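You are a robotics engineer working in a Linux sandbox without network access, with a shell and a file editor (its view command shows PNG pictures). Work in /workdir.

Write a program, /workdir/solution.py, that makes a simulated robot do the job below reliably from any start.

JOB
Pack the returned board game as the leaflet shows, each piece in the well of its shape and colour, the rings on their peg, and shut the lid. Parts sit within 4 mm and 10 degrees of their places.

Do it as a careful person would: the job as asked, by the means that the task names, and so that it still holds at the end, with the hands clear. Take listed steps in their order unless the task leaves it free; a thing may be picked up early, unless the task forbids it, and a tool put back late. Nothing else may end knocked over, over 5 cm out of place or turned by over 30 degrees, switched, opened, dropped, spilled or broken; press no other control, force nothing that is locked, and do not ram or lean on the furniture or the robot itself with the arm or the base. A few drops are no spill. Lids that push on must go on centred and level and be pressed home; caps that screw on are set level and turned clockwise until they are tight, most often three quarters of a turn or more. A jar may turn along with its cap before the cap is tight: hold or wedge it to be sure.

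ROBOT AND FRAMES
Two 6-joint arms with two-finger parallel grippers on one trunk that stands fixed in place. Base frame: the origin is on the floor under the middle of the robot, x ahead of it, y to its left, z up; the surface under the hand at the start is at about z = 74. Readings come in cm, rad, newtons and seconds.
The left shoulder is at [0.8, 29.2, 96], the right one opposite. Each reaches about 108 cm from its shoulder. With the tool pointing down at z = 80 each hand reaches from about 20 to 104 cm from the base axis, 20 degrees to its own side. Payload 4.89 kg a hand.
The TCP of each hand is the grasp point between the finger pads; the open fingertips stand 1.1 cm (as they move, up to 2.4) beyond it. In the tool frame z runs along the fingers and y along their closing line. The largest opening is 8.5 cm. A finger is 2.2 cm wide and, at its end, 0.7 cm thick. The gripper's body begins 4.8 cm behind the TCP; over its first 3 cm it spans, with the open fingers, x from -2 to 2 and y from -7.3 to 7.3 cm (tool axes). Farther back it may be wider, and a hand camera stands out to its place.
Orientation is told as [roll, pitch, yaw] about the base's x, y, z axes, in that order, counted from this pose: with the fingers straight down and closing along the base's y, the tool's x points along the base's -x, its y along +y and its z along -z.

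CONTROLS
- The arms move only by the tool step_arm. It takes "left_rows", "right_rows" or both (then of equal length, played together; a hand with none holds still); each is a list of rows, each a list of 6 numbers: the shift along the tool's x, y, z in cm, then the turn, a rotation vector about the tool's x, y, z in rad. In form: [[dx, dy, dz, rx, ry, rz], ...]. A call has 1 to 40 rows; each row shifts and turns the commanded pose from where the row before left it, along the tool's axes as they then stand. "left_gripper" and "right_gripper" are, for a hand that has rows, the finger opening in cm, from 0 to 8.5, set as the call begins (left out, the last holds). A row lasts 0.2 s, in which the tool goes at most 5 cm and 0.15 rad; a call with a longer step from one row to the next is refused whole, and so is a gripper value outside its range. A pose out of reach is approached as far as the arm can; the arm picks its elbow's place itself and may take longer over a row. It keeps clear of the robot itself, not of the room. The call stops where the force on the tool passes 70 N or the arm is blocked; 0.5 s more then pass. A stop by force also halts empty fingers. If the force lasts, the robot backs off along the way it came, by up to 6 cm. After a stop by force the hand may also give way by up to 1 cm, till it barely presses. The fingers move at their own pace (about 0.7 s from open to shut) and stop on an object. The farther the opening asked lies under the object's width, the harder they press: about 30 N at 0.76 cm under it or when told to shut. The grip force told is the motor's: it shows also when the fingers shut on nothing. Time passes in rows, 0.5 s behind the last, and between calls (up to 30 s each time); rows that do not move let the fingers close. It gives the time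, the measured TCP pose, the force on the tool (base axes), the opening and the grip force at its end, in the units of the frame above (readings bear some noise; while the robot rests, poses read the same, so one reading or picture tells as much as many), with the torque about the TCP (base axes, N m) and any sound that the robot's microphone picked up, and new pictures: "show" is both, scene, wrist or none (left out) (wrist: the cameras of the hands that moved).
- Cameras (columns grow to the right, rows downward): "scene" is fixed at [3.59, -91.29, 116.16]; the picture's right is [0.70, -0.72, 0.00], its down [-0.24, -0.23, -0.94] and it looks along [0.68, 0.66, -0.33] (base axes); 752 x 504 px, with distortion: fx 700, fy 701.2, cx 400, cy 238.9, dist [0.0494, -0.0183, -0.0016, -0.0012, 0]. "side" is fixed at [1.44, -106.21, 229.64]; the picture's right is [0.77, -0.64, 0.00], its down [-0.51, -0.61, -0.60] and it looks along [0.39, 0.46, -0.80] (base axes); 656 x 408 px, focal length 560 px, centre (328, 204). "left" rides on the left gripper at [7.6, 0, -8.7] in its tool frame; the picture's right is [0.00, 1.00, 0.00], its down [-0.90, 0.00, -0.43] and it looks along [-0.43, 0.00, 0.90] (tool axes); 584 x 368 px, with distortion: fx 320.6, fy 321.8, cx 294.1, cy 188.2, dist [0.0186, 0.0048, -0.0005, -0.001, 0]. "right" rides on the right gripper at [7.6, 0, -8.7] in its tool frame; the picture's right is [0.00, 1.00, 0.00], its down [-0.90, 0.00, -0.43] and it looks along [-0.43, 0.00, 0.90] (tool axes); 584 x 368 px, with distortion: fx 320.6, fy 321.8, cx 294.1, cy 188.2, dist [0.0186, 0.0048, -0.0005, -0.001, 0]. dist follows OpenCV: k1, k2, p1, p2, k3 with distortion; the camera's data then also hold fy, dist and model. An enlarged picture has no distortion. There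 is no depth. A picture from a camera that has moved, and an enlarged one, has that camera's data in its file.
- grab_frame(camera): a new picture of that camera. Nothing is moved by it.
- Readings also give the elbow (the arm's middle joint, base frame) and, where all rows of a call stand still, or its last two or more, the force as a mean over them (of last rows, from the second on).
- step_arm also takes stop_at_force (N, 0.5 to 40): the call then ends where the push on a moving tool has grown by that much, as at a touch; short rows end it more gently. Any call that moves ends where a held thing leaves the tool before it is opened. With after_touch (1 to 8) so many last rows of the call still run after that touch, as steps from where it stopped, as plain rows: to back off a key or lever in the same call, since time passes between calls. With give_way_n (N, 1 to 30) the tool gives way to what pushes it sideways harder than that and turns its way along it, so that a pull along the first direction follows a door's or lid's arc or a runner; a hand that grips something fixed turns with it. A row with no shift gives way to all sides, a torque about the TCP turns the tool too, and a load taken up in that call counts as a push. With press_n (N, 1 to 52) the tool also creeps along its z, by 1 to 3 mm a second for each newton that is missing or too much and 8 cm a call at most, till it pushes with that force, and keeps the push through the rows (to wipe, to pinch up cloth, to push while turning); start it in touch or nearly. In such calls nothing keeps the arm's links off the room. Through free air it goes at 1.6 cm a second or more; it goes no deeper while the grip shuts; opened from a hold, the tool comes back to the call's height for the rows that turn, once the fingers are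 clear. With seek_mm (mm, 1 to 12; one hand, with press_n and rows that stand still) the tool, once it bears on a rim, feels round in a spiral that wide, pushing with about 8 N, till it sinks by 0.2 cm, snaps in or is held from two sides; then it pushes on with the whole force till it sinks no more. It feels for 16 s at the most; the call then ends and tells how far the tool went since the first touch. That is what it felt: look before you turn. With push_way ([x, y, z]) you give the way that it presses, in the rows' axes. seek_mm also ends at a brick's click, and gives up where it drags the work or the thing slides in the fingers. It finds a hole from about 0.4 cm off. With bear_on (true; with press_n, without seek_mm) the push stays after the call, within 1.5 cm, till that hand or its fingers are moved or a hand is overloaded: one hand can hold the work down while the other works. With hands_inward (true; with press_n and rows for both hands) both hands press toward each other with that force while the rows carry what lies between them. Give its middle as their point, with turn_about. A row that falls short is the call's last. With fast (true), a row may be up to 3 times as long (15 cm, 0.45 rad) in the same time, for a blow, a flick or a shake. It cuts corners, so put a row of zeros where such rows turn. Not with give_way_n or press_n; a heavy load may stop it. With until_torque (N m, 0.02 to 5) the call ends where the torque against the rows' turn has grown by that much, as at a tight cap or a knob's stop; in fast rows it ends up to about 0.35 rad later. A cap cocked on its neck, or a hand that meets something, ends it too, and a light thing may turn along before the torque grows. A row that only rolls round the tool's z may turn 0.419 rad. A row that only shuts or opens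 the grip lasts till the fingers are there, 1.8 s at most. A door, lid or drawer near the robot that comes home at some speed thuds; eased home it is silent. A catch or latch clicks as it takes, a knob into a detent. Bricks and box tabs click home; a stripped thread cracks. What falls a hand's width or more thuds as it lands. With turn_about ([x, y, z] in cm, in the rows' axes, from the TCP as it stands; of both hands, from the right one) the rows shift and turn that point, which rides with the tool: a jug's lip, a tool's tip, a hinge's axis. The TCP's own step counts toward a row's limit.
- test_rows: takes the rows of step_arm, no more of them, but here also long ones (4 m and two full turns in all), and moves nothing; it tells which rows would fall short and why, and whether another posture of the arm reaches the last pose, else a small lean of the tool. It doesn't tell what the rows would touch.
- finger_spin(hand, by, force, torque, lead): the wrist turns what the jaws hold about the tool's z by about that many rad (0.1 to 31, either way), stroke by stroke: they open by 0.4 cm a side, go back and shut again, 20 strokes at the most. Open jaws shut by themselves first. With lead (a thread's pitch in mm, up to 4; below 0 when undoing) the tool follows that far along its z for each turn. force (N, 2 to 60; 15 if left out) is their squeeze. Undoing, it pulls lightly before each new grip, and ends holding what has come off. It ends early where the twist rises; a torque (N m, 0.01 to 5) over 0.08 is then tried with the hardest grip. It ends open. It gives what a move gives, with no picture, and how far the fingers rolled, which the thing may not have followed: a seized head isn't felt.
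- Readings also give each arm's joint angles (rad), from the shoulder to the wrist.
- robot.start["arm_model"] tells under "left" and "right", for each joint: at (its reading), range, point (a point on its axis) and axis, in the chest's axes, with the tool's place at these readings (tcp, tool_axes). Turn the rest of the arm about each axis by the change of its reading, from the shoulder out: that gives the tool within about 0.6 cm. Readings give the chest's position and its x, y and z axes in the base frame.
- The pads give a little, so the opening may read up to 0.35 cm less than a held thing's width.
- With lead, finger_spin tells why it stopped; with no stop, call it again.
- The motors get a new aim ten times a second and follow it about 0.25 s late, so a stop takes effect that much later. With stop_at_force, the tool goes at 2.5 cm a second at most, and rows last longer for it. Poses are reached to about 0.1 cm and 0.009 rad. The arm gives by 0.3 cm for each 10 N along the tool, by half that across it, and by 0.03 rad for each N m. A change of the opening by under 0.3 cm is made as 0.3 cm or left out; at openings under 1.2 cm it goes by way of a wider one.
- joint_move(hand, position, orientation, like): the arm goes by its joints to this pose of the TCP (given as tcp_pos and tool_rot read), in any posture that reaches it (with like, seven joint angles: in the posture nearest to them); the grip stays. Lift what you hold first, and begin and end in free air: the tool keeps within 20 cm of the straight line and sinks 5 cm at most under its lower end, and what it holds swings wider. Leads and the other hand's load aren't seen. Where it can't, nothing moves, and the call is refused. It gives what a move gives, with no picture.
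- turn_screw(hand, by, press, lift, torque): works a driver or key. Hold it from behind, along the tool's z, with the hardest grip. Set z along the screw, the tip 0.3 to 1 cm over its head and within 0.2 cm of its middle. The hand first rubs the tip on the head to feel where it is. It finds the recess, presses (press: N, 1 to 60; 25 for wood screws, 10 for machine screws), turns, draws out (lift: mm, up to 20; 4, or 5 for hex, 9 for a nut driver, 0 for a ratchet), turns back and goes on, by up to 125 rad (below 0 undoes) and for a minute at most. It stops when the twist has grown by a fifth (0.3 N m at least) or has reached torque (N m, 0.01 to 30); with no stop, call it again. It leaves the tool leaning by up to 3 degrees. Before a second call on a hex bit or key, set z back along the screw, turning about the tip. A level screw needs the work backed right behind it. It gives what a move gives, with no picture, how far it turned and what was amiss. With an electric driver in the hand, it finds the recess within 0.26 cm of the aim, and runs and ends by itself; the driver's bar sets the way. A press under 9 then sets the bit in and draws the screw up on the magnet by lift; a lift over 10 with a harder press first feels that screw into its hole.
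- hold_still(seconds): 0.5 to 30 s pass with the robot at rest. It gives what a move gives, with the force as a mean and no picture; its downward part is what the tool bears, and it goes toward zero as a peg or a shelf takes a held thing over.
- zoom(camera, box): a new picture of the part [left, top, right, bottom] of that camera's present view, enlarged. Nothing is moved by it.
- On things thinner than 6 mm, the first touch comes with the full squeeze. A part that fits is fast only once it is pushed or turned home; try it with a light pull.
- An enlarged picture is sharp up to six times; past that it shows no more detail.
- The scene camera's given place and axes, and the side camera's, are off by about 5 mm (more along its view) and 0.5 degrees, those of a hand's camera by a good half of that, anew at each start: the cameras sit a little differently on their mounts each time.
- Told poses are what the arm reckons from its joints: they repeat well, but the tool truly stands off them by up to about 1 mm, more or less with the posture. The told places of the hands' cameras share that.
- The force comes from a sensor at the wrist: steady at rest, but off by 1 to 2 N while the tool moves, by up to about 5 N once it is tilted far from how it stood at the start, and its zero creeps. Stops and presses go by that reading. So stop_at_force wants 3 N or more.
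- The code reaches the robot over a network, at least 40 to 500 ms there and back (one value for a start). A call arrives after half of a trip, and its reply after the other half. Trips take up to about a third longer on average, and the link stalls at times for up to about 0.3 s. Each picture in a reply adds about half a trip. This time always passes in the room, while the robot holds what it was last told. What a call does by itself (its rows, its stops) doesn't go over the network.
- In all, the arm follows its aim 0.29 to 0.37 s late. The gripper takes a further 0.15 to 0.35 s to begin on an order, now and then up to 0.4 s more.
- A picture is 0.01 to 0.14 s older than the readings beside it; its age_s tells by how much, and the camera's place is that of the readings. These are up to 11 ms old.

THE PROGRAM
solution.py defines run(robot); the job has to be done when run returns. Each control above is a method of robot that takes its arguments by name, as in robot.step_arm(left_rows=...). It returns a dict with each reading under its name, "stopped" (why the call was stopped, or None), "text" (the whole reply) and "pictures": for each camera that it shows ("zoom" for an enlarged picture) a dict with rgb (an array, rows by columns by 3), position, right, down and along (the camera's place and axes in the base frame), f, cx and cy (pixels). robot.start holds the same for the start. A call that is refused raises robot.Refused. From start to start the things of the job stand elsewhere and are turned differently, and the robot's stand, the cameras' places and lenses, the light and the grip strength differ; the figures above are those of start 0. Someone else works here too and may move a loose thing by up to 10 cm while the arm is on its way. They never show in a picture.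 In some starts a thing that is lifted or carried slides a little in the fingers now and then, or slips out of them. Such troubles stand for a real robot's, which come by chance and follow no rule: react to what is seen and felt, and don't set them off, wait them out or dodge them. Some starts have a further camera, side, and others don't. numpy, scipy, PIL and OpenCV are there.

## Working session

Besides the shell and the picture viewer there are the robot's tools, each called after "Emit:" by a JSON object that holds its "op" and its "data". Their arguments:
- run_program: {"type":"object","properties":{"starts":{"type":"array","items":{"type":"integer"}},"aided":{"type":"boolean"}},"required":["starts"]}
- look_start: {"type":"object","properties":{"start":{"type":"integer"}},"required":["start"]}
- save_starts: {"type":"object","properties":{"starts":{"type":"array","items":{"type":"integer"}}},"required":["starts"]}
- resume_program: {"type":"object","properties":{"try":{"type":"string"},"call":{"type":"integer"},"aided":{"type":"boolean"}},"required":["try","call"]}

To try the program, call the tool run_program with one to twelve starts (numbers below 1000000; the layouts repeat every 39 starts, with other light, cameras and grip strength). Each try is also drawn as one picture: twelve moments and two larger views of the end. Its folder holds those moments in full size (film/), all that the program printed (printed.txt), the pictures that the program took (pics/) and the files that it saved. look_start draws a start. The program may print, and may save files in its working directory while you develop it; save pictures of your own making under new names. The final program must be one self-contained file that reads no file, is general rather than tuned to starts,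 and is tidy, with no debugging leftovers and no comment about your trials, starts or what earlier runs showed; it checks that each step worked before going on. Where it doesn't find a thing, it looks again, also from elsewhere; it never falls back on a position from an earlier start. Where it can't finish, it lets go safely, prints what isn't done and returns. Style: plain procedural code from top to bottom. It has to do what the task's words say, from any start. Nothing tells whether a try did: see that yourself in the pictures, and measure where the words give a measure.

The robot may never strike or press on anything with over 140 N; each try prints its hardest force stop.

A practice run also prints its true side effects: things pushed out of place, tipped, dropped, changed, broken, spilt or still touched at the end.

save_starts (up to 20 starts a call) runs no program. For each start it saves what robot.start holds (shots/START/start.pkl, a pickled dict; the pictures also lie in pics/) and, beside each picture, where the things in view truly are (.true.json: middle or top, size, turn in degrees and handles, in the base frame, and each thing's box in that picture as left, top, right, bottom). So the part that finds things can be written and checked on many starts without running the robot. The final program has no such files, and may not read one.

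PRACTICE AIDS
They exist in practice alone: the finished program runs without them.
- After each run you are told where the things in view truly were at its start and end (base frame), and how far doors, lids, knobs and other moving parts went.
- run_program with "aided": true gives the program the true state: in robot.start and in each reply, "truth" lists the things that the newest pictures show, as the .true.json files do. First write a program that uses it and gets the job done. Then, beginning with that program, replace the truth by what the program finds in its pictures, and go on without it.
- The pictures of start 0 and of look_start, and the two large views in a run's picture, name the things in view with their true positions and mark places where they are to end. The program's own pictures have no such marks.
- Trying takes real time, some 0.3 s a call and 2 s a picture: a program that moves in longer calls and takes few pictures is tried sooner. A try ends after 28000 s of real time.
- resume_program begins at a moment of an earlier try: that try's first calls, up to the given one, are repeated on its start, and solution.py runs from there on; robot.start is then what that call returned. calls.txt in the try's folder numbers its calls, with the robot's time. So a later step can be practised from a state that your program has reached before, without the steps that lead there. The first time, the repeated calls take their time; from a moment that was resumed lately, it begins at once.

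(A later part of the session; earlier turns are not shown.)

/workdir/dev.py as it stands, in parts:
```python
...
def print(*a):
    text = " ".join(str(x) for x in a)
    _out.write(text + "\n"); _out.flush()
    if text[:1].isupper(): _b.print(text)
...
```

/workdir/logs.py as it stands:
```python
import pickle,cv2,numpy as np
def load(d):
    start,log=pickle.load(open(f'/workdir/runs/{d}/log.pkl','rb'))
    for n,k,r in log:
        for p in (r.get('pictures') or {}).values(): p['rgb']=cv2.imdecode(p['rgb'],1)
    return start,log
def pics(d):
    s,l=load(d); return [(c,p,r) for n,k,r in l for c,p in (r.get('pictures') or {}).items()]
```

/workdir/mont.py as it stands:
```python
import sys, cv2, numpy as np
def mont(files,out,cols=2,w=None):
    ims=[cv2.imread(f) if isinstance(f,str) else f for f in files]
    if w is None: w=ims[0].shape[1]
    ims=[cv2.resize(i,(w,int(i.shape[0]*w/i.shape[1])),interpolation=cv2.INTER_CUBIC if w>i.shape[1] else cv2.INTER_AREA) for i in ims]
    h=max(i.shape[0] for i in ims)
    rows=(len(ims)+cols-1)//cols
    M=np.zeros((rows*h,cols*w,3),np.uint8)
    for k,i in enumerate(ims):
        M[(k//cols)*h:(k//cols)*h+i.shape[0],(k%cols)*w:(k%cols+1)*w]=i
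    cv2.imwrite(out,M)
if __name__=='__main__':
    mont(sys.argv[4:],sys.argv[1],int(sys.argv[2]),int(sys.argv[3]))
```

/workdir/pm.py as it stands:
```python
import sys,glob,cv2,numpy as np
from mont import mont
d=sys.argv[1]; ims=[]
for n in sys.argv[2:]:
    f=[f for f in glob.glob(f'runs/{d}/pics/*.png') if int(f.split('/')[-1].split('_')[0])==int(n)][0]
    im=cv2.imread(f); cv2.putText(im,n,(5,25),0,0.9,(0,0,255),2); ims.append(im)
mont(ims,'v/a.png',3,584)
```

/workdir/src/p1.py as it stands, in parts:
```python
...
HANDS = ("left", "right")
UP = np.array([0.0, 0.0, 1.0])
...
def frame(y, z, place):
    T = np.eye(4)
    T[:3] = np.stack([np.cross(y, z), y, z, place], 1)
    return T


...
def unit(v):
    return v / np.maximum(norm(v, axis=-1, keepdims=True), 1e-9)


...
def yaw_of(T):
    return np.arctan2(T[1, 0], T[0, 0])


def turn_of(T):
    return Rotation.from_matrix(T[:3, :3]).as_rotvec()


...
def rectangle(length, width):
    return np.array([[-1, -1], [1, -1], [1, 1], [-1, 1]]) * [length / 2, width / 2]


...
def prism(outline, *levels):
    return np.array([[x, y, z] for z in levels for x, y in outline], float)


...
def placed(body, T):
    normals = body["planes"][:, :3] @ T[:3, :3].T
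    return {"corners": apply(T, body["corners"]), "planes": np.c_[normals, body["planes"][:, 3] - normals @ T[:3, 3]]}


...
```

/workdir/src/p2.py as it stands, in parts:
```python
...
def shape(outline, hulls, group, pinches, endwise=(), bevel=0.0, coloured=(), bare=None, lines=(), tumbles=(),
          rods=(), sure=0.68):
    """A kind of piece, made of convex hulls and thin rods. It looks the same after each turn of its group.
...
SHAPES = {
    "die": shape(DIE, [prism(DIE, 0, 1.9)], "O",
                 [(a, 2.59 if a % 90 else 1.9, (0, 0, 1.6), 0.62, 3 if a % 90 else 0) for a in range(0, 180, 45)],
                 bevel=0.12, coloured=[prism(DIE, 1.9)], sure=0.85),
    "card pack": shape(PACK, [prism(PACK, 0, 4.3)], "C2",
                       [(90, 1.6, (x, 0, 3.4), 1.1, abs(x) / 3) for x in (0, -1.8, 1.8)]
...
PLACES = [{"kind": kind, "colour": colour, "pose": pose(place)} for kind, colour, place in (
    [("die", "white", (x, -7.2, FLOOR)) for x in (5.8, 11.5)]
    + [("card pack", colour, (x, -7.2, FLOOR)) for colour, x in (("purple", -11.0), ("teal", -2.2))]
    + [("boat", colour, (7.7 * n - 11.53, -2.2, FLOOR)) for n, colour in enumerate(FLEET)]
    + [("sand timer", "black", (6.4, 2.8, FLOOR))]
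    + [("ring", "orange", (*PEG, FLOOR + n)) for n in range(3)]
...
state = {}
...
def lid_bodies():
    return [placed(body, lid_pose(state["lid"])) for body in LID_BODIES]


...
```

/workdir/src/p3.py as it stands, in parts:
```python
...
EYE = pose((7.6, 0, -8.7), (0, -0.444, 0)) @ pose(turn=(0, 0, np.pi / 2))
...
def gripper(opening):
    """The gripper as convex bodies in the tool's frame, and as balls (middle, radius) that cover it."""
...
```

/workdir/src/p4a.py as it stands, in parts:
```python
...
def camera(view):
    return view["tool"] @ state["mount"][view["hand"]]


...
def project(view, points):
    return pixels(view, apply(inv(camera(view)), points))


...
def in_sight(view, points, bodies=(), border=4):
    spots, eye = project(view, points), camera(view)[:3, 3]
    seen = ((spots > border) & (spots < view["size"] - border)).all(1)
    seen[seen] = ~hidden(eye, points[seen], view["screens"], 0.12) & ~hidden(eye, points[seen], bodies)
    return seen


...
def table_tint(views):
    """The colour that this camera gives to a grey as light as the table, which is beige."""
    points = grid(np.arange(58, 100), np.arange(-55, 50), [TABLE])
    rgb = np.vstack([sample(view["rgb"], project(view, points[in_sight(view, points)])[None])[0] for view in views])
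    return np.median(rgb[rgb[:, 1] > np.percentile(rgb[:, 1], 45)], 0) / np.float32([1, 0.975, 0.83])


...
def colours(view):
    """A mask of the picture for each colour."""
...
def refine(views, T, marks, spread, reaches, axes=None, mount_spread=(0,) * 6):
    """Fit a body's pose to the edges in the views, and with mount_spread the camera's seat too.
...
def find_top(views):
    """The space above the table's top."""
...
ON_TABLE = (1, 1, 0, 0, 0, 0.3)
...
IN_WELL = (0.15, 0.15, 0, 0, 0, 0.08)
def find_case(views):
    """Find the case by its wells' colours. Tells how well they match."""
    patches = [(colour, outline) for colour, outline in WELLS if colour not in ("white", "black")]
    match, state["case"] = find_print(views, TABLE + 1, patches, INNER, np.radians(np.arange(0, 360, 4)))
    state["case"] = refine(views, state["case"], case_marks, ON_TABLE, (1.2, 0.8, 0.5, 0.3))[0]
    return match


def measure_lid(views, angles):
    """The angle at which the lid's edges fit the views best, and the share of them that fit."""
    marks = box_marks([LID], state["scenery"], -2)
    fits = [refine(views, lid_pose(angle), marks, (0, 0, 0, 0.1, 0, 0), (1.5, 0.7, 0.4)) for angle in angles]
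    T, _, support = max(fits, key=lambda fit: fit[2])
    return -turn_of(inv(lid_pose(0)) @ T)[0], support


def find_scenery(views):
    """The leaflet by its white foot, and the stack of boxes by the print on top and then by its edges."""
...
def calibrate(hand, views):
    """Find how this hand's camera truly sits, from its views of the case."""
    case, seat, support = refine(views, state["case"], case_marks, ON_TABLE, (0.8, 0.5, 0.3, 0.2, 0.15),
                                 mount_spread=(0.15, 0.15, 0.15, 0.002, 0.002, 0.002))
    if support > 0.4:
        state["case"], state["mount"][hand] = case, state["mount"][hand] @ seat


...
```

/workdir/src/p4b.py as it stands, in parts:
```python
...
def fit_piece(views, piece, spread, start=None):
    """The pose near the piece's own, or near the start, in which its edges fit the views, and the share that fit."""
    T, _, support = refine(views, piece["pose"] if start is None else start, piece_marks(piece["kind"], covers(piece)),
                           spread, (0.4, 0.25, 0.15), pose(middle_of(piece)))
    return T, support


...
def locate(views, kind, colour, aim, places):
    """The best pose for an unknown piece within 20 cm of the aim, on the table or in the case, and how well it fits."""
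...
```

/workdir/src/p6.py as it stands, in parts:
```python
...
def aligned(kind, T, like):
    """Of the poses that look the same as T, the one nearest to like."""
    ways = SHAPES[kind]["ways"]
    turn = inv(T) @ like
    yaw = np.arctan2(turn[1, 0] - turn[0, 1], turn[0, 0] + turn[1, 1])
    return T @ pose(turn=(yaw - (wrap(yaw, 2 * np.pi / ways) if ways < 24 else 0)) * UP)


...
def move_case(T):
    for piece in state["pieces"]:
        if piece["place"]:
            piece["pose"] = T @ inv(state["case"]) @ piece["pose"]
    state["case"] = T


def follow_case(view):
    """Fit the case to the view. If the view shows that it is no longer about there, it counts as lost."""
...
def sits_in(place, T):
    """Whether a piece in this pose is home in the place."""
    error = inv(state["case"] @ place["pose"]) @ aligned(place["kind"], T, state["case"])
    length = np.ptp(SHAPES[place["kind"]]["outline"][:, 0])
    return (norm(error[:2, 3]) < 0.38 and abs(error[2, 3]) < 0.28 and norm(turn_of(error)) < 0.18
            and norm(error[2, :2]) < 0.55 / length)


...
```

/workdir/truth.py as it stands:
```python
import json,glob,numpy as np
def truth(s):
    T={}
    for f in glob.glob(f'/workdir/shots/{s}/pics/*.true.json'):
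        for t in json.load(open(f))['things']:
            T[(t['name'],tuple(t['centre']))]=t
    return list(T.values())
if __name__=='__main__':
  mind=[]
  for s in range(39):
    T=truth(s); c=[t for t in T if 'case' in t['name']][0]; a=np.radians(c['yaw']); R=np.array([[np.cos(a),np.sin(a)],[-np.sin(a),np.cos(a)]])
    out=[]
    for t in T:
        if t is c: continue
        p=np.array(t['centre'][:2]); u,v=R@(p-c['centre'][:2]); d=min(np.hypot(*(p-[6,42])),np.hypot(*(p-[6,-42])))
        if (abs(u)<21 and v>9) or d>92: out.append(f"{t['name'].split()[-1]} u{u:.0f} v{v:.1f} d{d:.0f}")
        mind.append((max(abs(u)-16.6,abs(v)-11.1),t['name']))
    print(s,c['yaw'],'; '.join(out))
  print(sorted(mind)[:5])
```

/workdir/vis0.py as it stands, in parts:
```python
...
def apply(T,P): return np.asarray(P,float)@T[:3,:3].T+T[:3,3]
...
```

View /workdir/v/a.png

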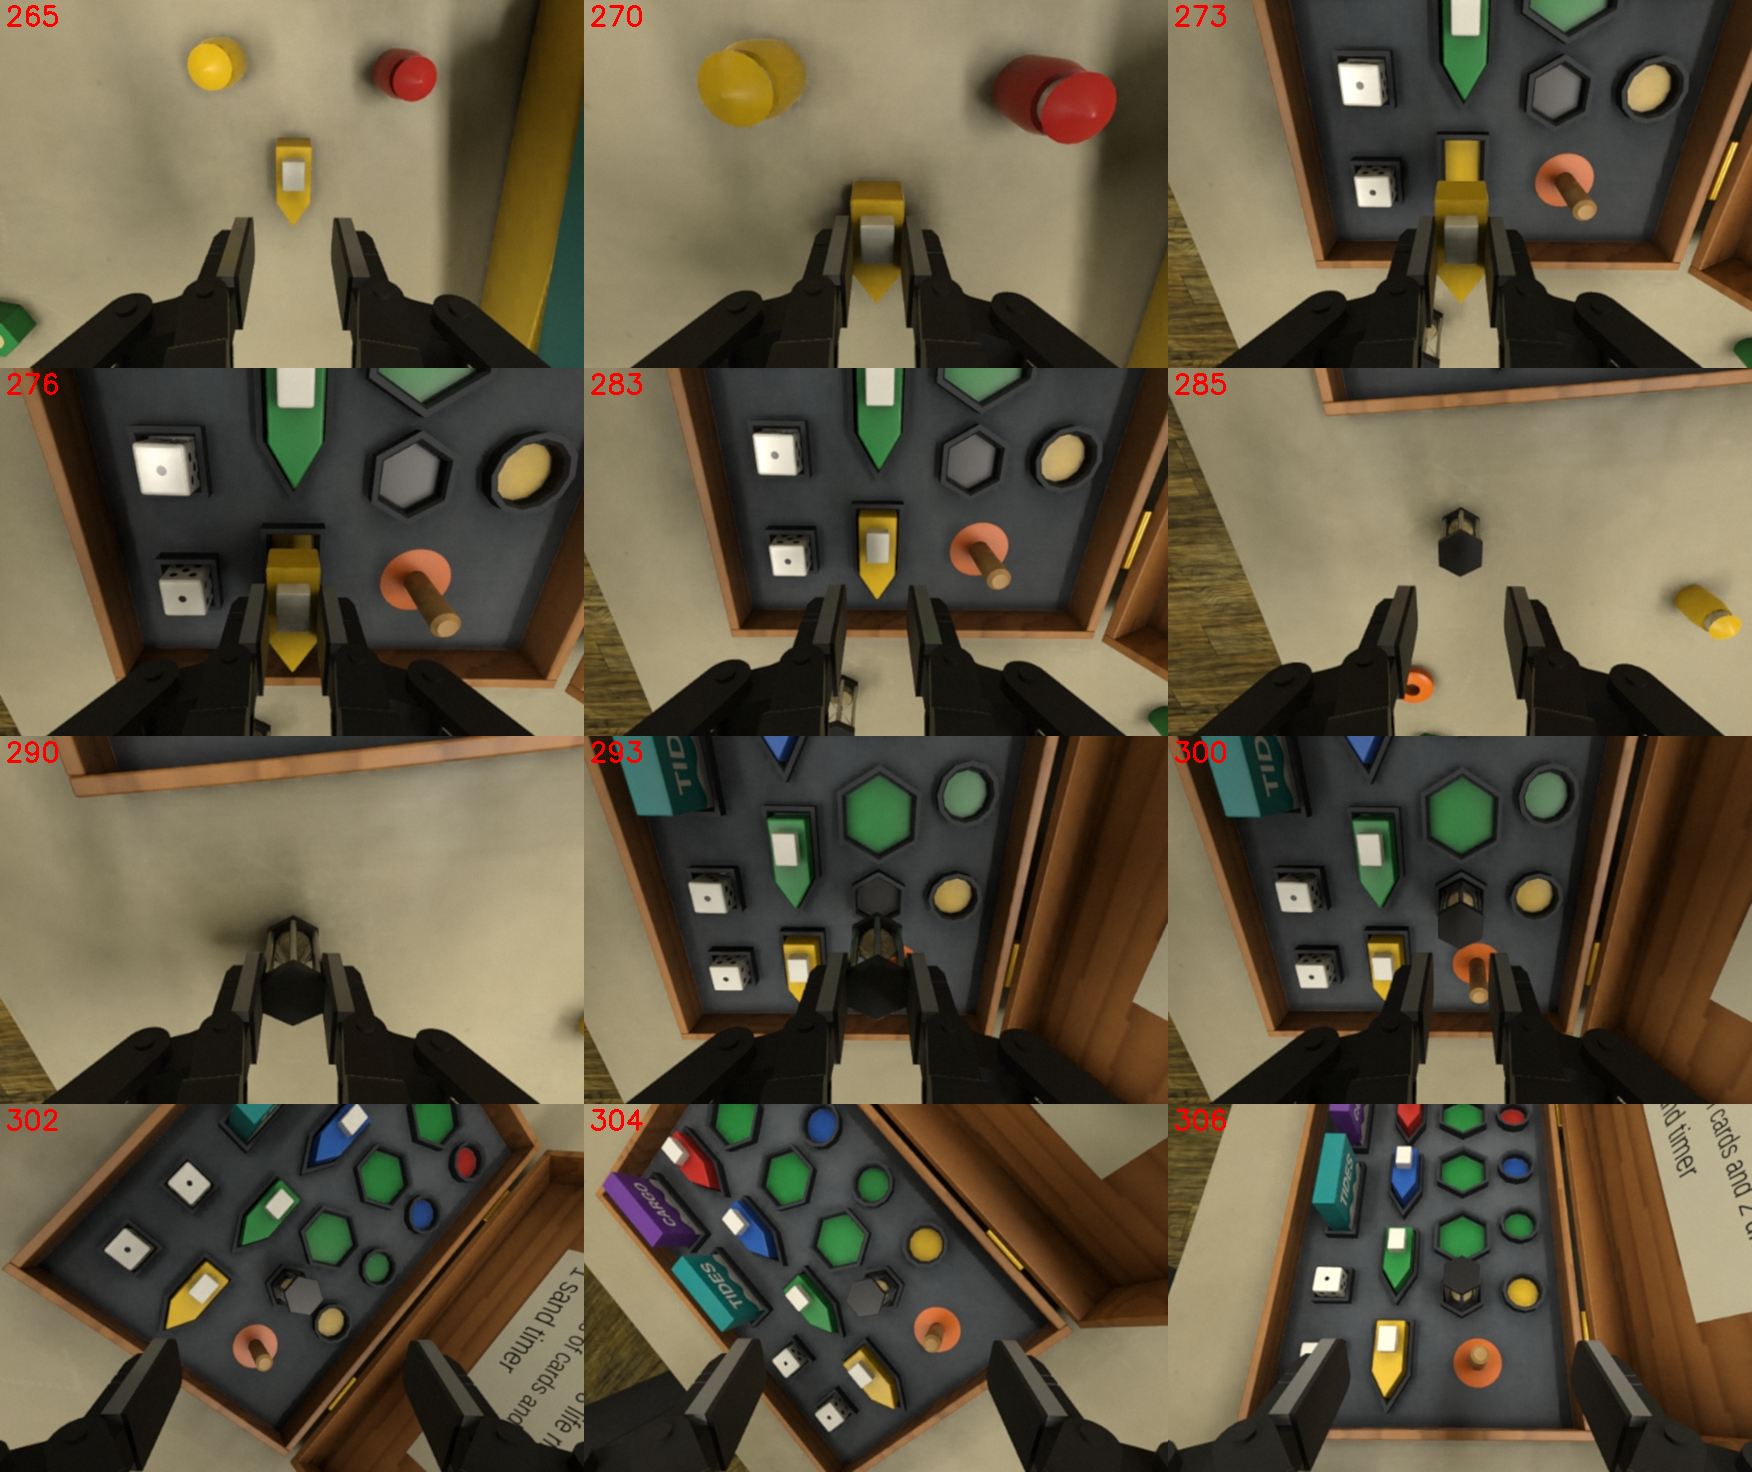

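```bash
cd /workdir && cat > pv.py <<'E'
# views of a final-build run, from its pics folder
exec(open('/workdir/off.py').read())
import json,os
def shots(d):
    out={}
    for f in glob.glob(f'/workdir/runs/{d}/pics/*.json'):
        n,h=os.path.basename(f)[:-5].split('_')
        if h in HANDS and int(n): out[int(n)]=(f,h)
    return dict(sorted(out.items()))
def pview(entry,opening=8.5):
    f,h=entry; s=json.load(open(f)); s['rgb']=cv2.imread(f[:-5]+'.png')[...,::-1].copy()
    C=frame(unit(np.array(s['down'])),unit(np.array(s['along'])),s['position']); T=C@inv(EYE)
    return {'hand':h,'lens':s,'tool':T,'told':C,'size':np.array(s['rgb'].shape[1::-1]),'rgb':cv2.GaussianBlur(s['rgb'].astype(np.float32),(0,0),0.8),'screens':[placed(b,T) for b in gripper(opening)[0]]}
def psurvey(d):
    S=shots(d); state.clear(); state.update(pieces=[],scenery=[],tint={},lid=np.radians(115),tries=0,dice=np.random.default_rng(0),mount={h:EYE.copy() for h in HANDS})
    state.update({'lid holders':{},'last seen':{},'case lost':False})
    V=[pview(e) for e in list(S.values())[:14]]; views=V[:8]
    for h in HANDS: state['tint'][h]=table_tint([v for v in views if v['hand']==h])
    find_case(views)
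    for h in HANDS: calibrate(h,[v for v in views if v['hand']==h])
    state['lid']=state['open']=measure_lid(views,np.radians(np.arange(90,131,8)))[0]
    state['scenery'],state['top']=find_scenery(views),find_top(views)
    for h in HANDS: calibrate(h,[v for v in V if v['hand']==h])
    return S
def seat_all(places):
    state['pieces']=[{'kind':p['kind'],'colour':p['colour'],'pose':state['case']@p['pose'],'place':p,'score':1} for p in places]
E
cat > x1.py <<'E'
exec(open('pv.py').read())
S=psurvey('038_start108'); print(state['case'][:3,3],np.degrees(yaw_of(state['case'])),state['tint'])
seat_all(PLACES[:8]); place=PLACES[8]
V=[pview(S[300],2.9)]+[pview(S[n]) for n in (302,304,306,308,311)]
for v in V: follow_case(v)
T0=state['case']@place['pose']
for W in (V[:4],V):
    T,sc=locate(W,'sand timer','black',apply(T0,[0,0,1.4]),[place]); print('locate',sc,(inv(T0)@T)[:3,3],T[2,2],sits_in(place,T))
    print('fit',fit_piece(W,{'kind':'sand timer','pose':T0},IN_WELL)[1],[round(fit_piece([v],{'kind':'sand timer','pose':T0},IN_WELL)[1],2) for v in W])
ims=[]
for v in V:
    x,y=np.int32(project(v,apply(T0,[0,0,2.2]))); c=lambda im:im[y-45:y+45,x-45:x+45]
    m=colours(v)
    ims+=[np.uint8(np.clip(c(v['lens']['rgb'][...,::-1])*1.8,0,255))]+[cv2.cvtColor(np.uint8(c(m[k]))*255,cv2.COLOR_GRAY2BGR) for k in ('dark','grey','posts')]
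mont(ims,'v/a.png',8,180)
E
export OMP_NUM_THREADS=1; time python3 x1.py
```

```text
   stack 0.85 [108.5 -53.5] [108.8 -53.2] 0.06
[71.58 -9.86 74.  ] -89.82353186381378 {'left': array([174.4 , 176.09, 166.64], dtype=float32), 'right': array([168.56, 160.88, 148.81], dtype=float32)}
   case 243 0.89 [ 0.02 -0.03] 0.89
   case 180 0.93 [-0.01  0.05] 0.93
   case 185 0.93 [-0.07 -0.08] 0.93
   case 208 0.92 [0.01 0.04] 0.92
   case 192 0.95 [0.05 0.03] 0.95
   case 150 0.99 [ 0.01 -0.07] 0.99
   sand [8. 0.]
locate 0.28483655155151794 [ 0.11  0.15 -0.04] 0.9987303623452528 True
fit 0.677510648889554 [np.float64(0.48), np.float64(0.62), np.float64(0.72), np.float64(0.74)]
   sand [14.4  0. ]
locate 0.31456741701744595 [ 0.09  0.01 -0.04] 0.9998512071936658 True
fit 0.6845528648709686 [np.float64(0.48), np.float64(0.62), np.float64(0.72), np.float64(0.74), np.float64(0.74), 0.0]
real	0m31.551s
user	0m30.679s
sys	0m0.733s
```

View /workdir/v/a.png

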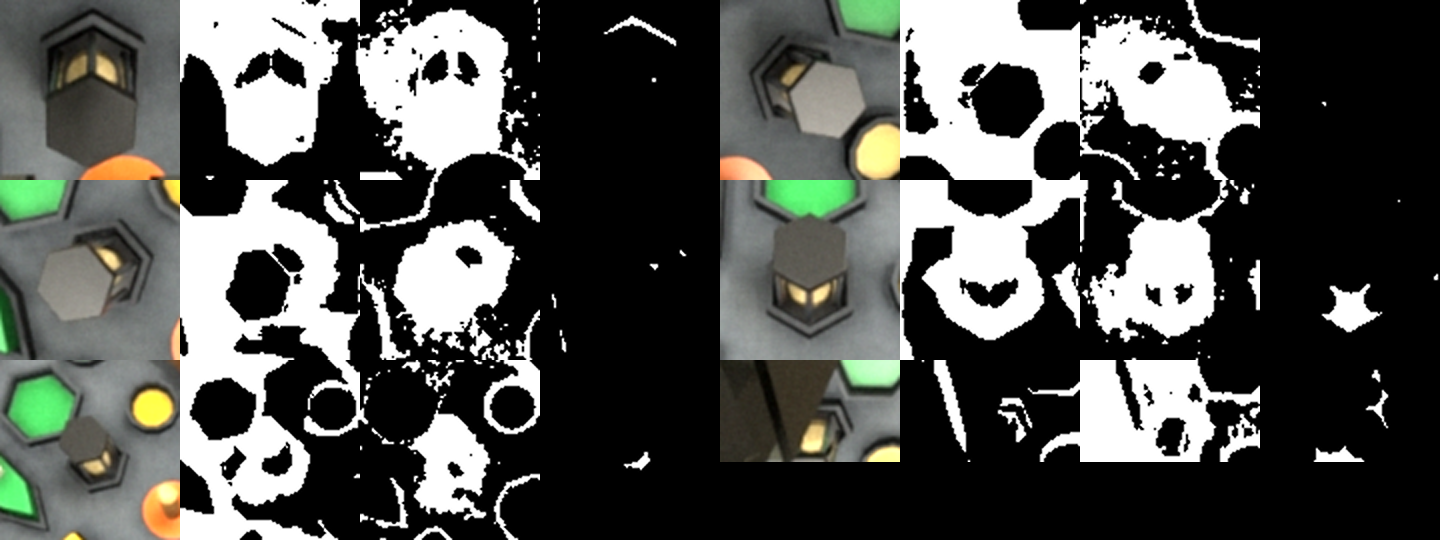

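```bash
cd /workdir && cat > meas.py <<'E'
# measure every piece of a final-build run in its last pictures of the open case
exec(open('pv.py').read())
import builtins,io,contextlib
ims=[]
for d in sorted(glob.glob(f'runs/{sys.argv[1]}_*'),key=lambda d:int(d.split('start')[1])):
    d=os.path.basename(d)
    with contextlib.redirect_stdout(io.StringIO()):
        S=psurvey(d); seat_all(PLACES)
        V=[pview(e) for e in list(S.values())[-4:-1]]
        for v in V: follow_case(v)
        if state['case lost']:
            find_case(V); seat_all(PLACES)
        T,_,sup=refine(V,state['case'],case_marks,ON_TABLE,(0.5,0.3,0.2,0.12)); move_case(T)
    rows=[]
    for p in state['pieces']:
        if p['kind']=='ring' and p['place'] is not PLACES[11]: continue
        F,s=fit_piece(V,p,(0.25,0.25,0.25,0.1,0.1,0.1)); mid=SHAPES[p['kind']]['middle']
        E=inv(p['pose'])@aligned(p['kind'],F,p['pose'])
        rows.append((norm(apply(E,mid)-mid)*10,np.degrees(norm(turn_of(E))),s,p['colour']+' '+p['kind']))
    w=lambda k,f=max:f(rows,key=lambda r:r[k])
    print(d,f"case {sup:.2f} | worst off {w(0)[0]:.1f} mm ({w(0)[3]}) | worst turn {w(1)[1]:.1f} deg ({w(1)[3]}) | least edges {w(2,min)[2]:.2f} ({w(2,min)[3]}) | beacons",' '.join(f'{r[0]:.1f}mm/{r[1]:.0f}' for r in rows[-4:]),flush=True)
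    top=prism(rectangle(38,28),2)
    v=max(V,key=lambda v:in_sight(v,apply(state['case'],[p['pose'][:3,3]+3*UP for p in PLACES]),lid_bodies()).sum()+unit(camera(v)[:3,3]-state['case'][:3,3])[2])
    H=cv2.getPerspectiveTransform(np.float32(project(v,apply(state['case'],top))),np.float32([[0,420],[570,420],[570,0],[0,0]]))
    im=cv2.warpPerspective(bgr(v),H,(570,420),flags=cv2.INTER_CUBIC); cv2.putText(im,d[9:],(5,25),0,0.9,(0,0,255),2); ims.append(im)
mont(ims,'v/a.png',3,520)
E
export OMP_NUM_THREADS=1; time python3 meas.py 038; ls -la runs/036_start84 runs/033*/log.pkl | head -30
```

```text
038_start108 case 0.99 | worst off 2.3 mm (black sand timer) | worst turn 6.8 deg (black sand timer) | least edges 0.69 (black sand timer) | beacons 0.8mm/1 1.2mm/1 0.9mm/1 0.6mm/1
038_start109 case 1.00 | worst off 2.0 mm (green boat) | worst turn 3.1 deg (blue boat) | least edges 0.85 (black sand timer) | beacons 0.7mm/2 1.4mm/1 1.2mm/2 1.0mm/1
038_start110 case 0.97 | worst off 1.9 mm (blue boat) | worst turn 3.4 deg (white die) | least edges 0.74 (black sand timer) | beacons 1.1mm/1 0.4mm/1 0.4mm/3 0.4mm/1
038_start111 case 0.76 | worst off 2.7 mm (red boat) | worst turn 3.0 deg (red beacon) | least edges 0.77 (black sand timer) | beacons 2.0mm/3 2.6mm/2 2.2mm/0 2.5mm/1
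038_start112 case 0.53 | worst off 3.3 mm (teal card pack) | worst turn 6.2 deg (yellow boat) | least edges 0.00 (red beacon) | beacons 0.0mm/0 1.4mm/1 0.0mm/0 1.4mm/2
038_start113 case 0.99 | worst off 1.8 mm (black sand timer) | worst turn 4.2 deg (black sand timer) | least edges 0.52 (black sand timer) | beacons 0.8mm/1 0.5mm/1 0.8mm/0 0.9mm/0
038_start114 case 0.98 | worst off 1.3 mm (red beacon) | worst turn 5.4 deg (black sand timer) | least edges 0.57 (black sand timer) | beacons 1.3mm/1 0.8mm/1 0.7mm/1 0.5mm/1
038_start115 case 1.00 | worst off 1.6 mm (black sand timer) | worst turn 2.7 deg (white die) | least edges 0.84 (black sand timer) | beacons 0.3mm/1 1.0mm/1 0.3mm/2 0.3mm/1
038_start116 case 0.83 | worst off 3.9 mm (red boat) | worst turn 3.1 deg (red boat) | least edges 0.59 (black sand timer) | beacons 2.8mm/1 0.9mm/2 1.0mm/2 1.6mm/3
038_start117 case 1.00 | worst off 1.1 mm (yellow boat) | worst turn 4.3 deg (black sand timer) | least edges 0.65 (black sand timer) | beacons 0.9mm/1 0.4mm/2 0.5mm/1 0.8mm/0
038_start118 case 0.98 | worst off 2.4 mm (green island) | worst turn 4.9 deg (black sand timer) | least edges 0.67 (black sand timer) | beacons 1.6mm/1 1.6mm/1 1.4mm/0 1.1mm/0
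038_start119 case 0.89 | worst off 2.4 mm (black sand timer) | worst turn 6.3 deg (black sand timer) | least edges 0.68 (black sand timer) | beacons 1.2mm/1 0.6mm/1 0.7mm/4 0.5mm/1
-rw-r--r-- 1 agent agent 36377653 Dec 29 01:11 runs/033_start72/log.pkl
-rw-r--r-- 1 agent agent 37464775 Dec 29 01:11 runs/033_start73/log.pkl
-rw-r--r-- 1 agent agent 37268881 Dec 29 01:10 runs/033_start74/log.pkl
-rw-r--r-- 1 agent agent 36530938 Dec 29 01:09 runs/033_start76/log.pkl
-rw-r--r-- 1 agent agent 37522803 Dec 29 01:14 runs/033_start77/log.pkl
-rw-r--r-- 1 agent agent 34981226 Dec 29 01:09 runs/033_start78/log.pkl
-rw-r--r-- 1 agent agent 33459231 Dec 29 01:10 runs/033_start80/log.pkl
-rw-r--r-- 1 agent agent 34388046 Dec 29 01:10 runs/033_start81/log.pkl
-rw-r--r-- 1 agent agent 34740846 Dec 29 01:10 runs/033_start82/log.pkl
-rw-r--r-- 1 agent agent 33652451 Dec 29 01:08 runs/033_start83/log.pkl

runs/036_start84:
total 48284
drwxr-xr-x   2 agent agent     4096 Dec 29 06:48 .
drwxr-xr-x 187 agent agent     4096 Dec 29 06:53 ..
-rw-r--r--   1 agent agent    10331 Jan  1  1970 calls.txt
-rw-r--r--   1 agent agent    14765 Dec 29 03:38 dev.txt
-rw-r--r--   1 agent agent  1610410 Jan  1  1970 film.png
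-rw-r--r--   1 agent agent 40240729 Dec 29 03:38 log.pkl
-rw-r--r--   1 agent agent       73 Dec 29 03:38 printed.txt
-rw-r--r--   1 agent agent   114748 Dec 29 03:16 solution.py
-rw-r--r--   1 agent agent  7423890 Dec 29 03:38 states.pkl
real	1m31.190s
user	1m30.370s
sys	0m0.516s
```

View /workdir/v/a.png

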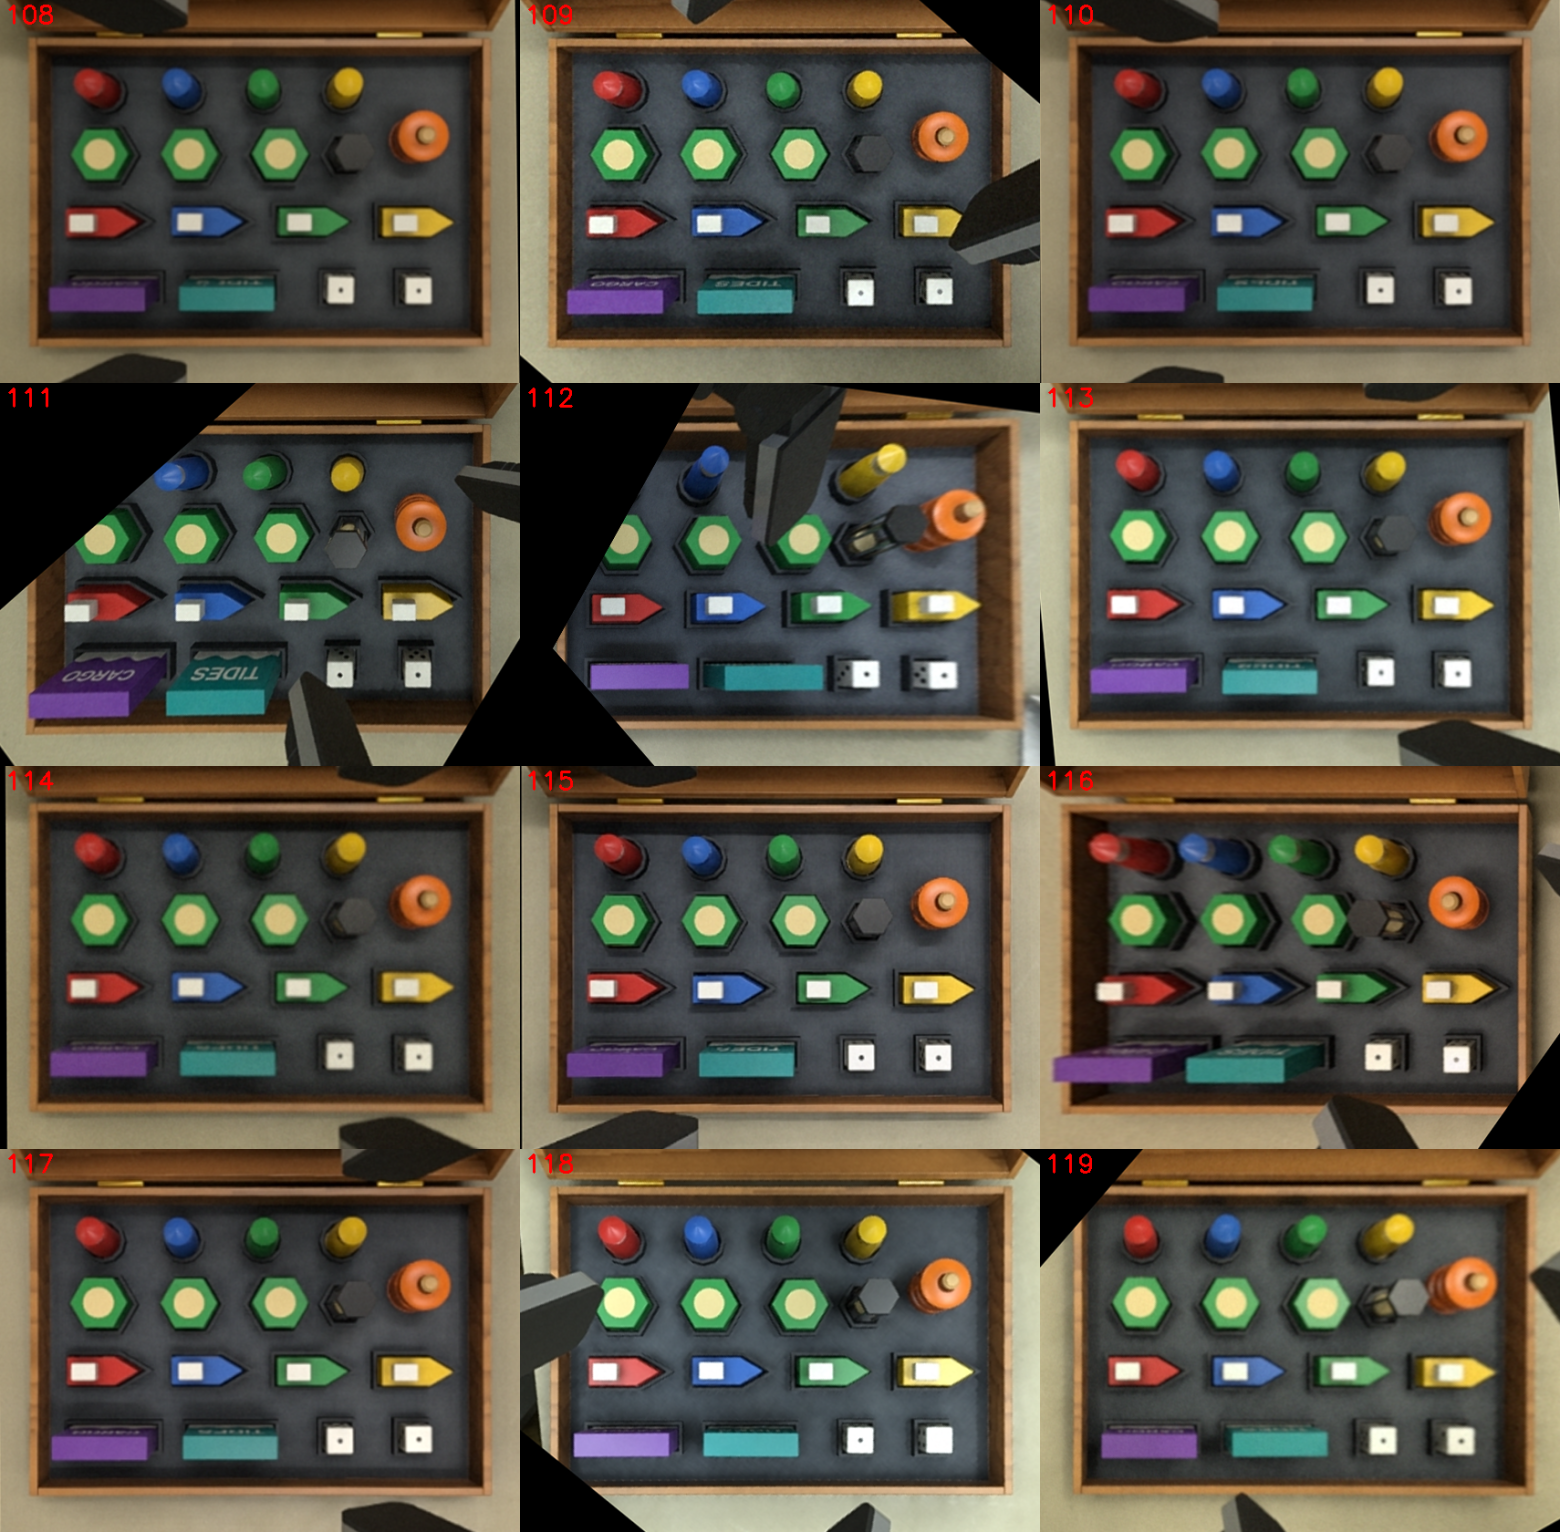

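```bash
cd /workdir && export OMP_NUM_THREADS=1 && python3 pm.py 038_start112 $(ls runs/038_start112/pics/*.png | sed 's/.*\///; s/_.*//' | sort -n | tail -9); grep -l "sand timer slipped" runs/*/dev.txt runs/*/printed.txt | while read f; do d=$(dirname $f); echo $d $(ls $d | tr '\n' ' '); done | sort -u; cat src/dev.py 2>/dev/null || cat dev.py
```

```text
runs/016_start16 calls.txt dev.txt film.png printed.txt solution.py states.pkl
runs/016_start20 calls.txt dev.txt film.png printed.txt solution.py states.pkl
runs/019_start11 calls.txt dev.txt film.png printed.txt solution.py states.pkl
runs/023_start40 calls.txt dev.txt film.png printed.txt solution.py states.pkl
runs/023_start42 calls.txt dev.txt film.png printed.txt solution.py states.pkl
runs/023_start43 calls.txt dev.txt film.png printed.txt solution.py states.pkl
runs/023_start46 calls.txt dev.txt film.png printed.txt solution.py states.pkl
runs/023_start47 calls.txt dev.txt film.png printed.txt solution.py states.pkl
runs/024_start37 calls.txt dev.txt film.png printed.txt solution.py states.pkl
runs/024_start47 calls.txt dev.txt film.png printed.txt solution.py states.pkl
runs/038_start108 calls.txt film film.png pics printed.txt solution.py


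# ---- development recorder
import pickle as _pickle, traceback as _tb, time as _time, builtins as _b
_run = run
BUDGET = 1000
_out = open("dev.txt", "w")
def print(*a):
    text = " ".join(str(x) for x in a)
    _out.write(text + "\n"); _out.flush()
    if text[:1].isupper(): _b.print(text)
class _Recorder:
    def __init__(s, robot): s._r = robot; s.start = robot.start; s.Refused = robot.Refused; s.t0 = _time.time(); s.log = []; s.states = {}
    def __getattr__(s, name):
        f = getattr(s._r, name)
        def call(**k):
            if len(s.log) > BUDGET or _time.time() - s.t0 > BUDGET * 2.6: raise RuntimeError("budget")
            r = f(**k); q = dict(r)
            if "heard" in r["text"]: _out.write(f"  <call {len(s.log)}: {[x for x in r['text'].splitlines() if 'heard' in x]}>\n")
            if r.get("stopped") and "as much as was asked" not in r["stopped"]: _out.write(f"  <call {len(s.log)}: {r['stopped'][:90]}>\n")
            if q.get("pictures"):
                q["pictures"] = {c: {a: (cv2.imencode(".png", b)[1] if a == "rgb" else b) for a, b in p.items()} for c, p in q["pictures"].items()}
                _out.write(f"  [picture at call {len(s.log)}, t {r.get('time_s')}]\n")
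                s.states[len(s.log)] = _pickle.dumps({a: b for a, b in state.items() if a not in ("robot", "reading", "fits")})
            s.log.append((name, k, q)); return r
        return call
def run(robot):
    r = _Recorder(robot); t = _time.time()
    try: _run(r)
    except Exception: print("CRASH", "budget" if "budget" in _tb.format_exc()[-30:] else _tb.format_exc()[-700:])
    print("Took", round(_time.time() - t), "s real,", len(r.log), "calls")
    _pickle.dump((robot.start, r.log), open("log.pkl", "wb")); _pickle.dump(r.states, open("states.pkl", "wb"))

DROP = DROPS
_deliver, _dropped = deliver, set()
def deliver(plan, place):
    rng = np.random.default_rng(int(state["case"][0, 3] * 1000) + len(state["robot"].log))
    hand = plan["hand"]; piece = state["load"][hand]
    if id(place) not in _dropped and sits_in(place, plan["goal"]) and holding(hand):
        _dropped.add(id(place))
        if rng.random() < DROP * {"beacon": 2, "ring": 1.2, "boat": 0.8}.get(piece["kind"], 0.3):
            for _ in range(8):
                goal = shifted(raised(piece, plan["goal"]) @ piece["grasp"], (*rng.normal(size=2) * 2.5, 0))
                if over_case(goal[:3, 3]) and clearance(hand, goal[None], 4.0, obstacles(hand, piece))[0] > 0.5:
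                    go(hand, goal); print("   TESTDROP"); set_fingers(hand, plan["width"] + 1.0); break
    return _deliver(plan, place)

COCK = COCKS
_insert, _check_seat, _cocked = insert, check_seat, {}
def insert(hand, seat, attempt):
    piece = state["load"][hand]
    rng = np.random.default_rng(int(state["case"][0, 3] * 1000) + len(state["robot"].log))
    key = tuple(seat[:3, 3].round(1))
    if COCK and key not in _cocked and piece["kind"] != "ring":
        _cocked[key] = rng.random() < (0.6 if piece["kind"] == "die" else 0.2)
        if _cocked[key]:
            a = rng.uniform(0, 6.28); off = rng.uniform(0.3, 0.6) * np.array([np.cos(a), np.sin(a)])
            for h, step in ((2.0, 0.5), (0.0, 0.15)):
                feel(hand, shifted(state["case"] @ seat, (*off, h)) @ piece["grasp"], step, 4)
            print("   TESTCOCK", off.round(2), (inv(state["case"] @ seat) @ piece["pose"])[:3, 3].round(2))
            return 9 if COCK == 2 or rng.random() < 0.7 else -1
    return _insert(hand, seat, attempt)
def check_seat(piece, views):
    if COCK != 2: return _check_seat(piece, views)
if COCK == 2: shut_lid = lambda: True
```

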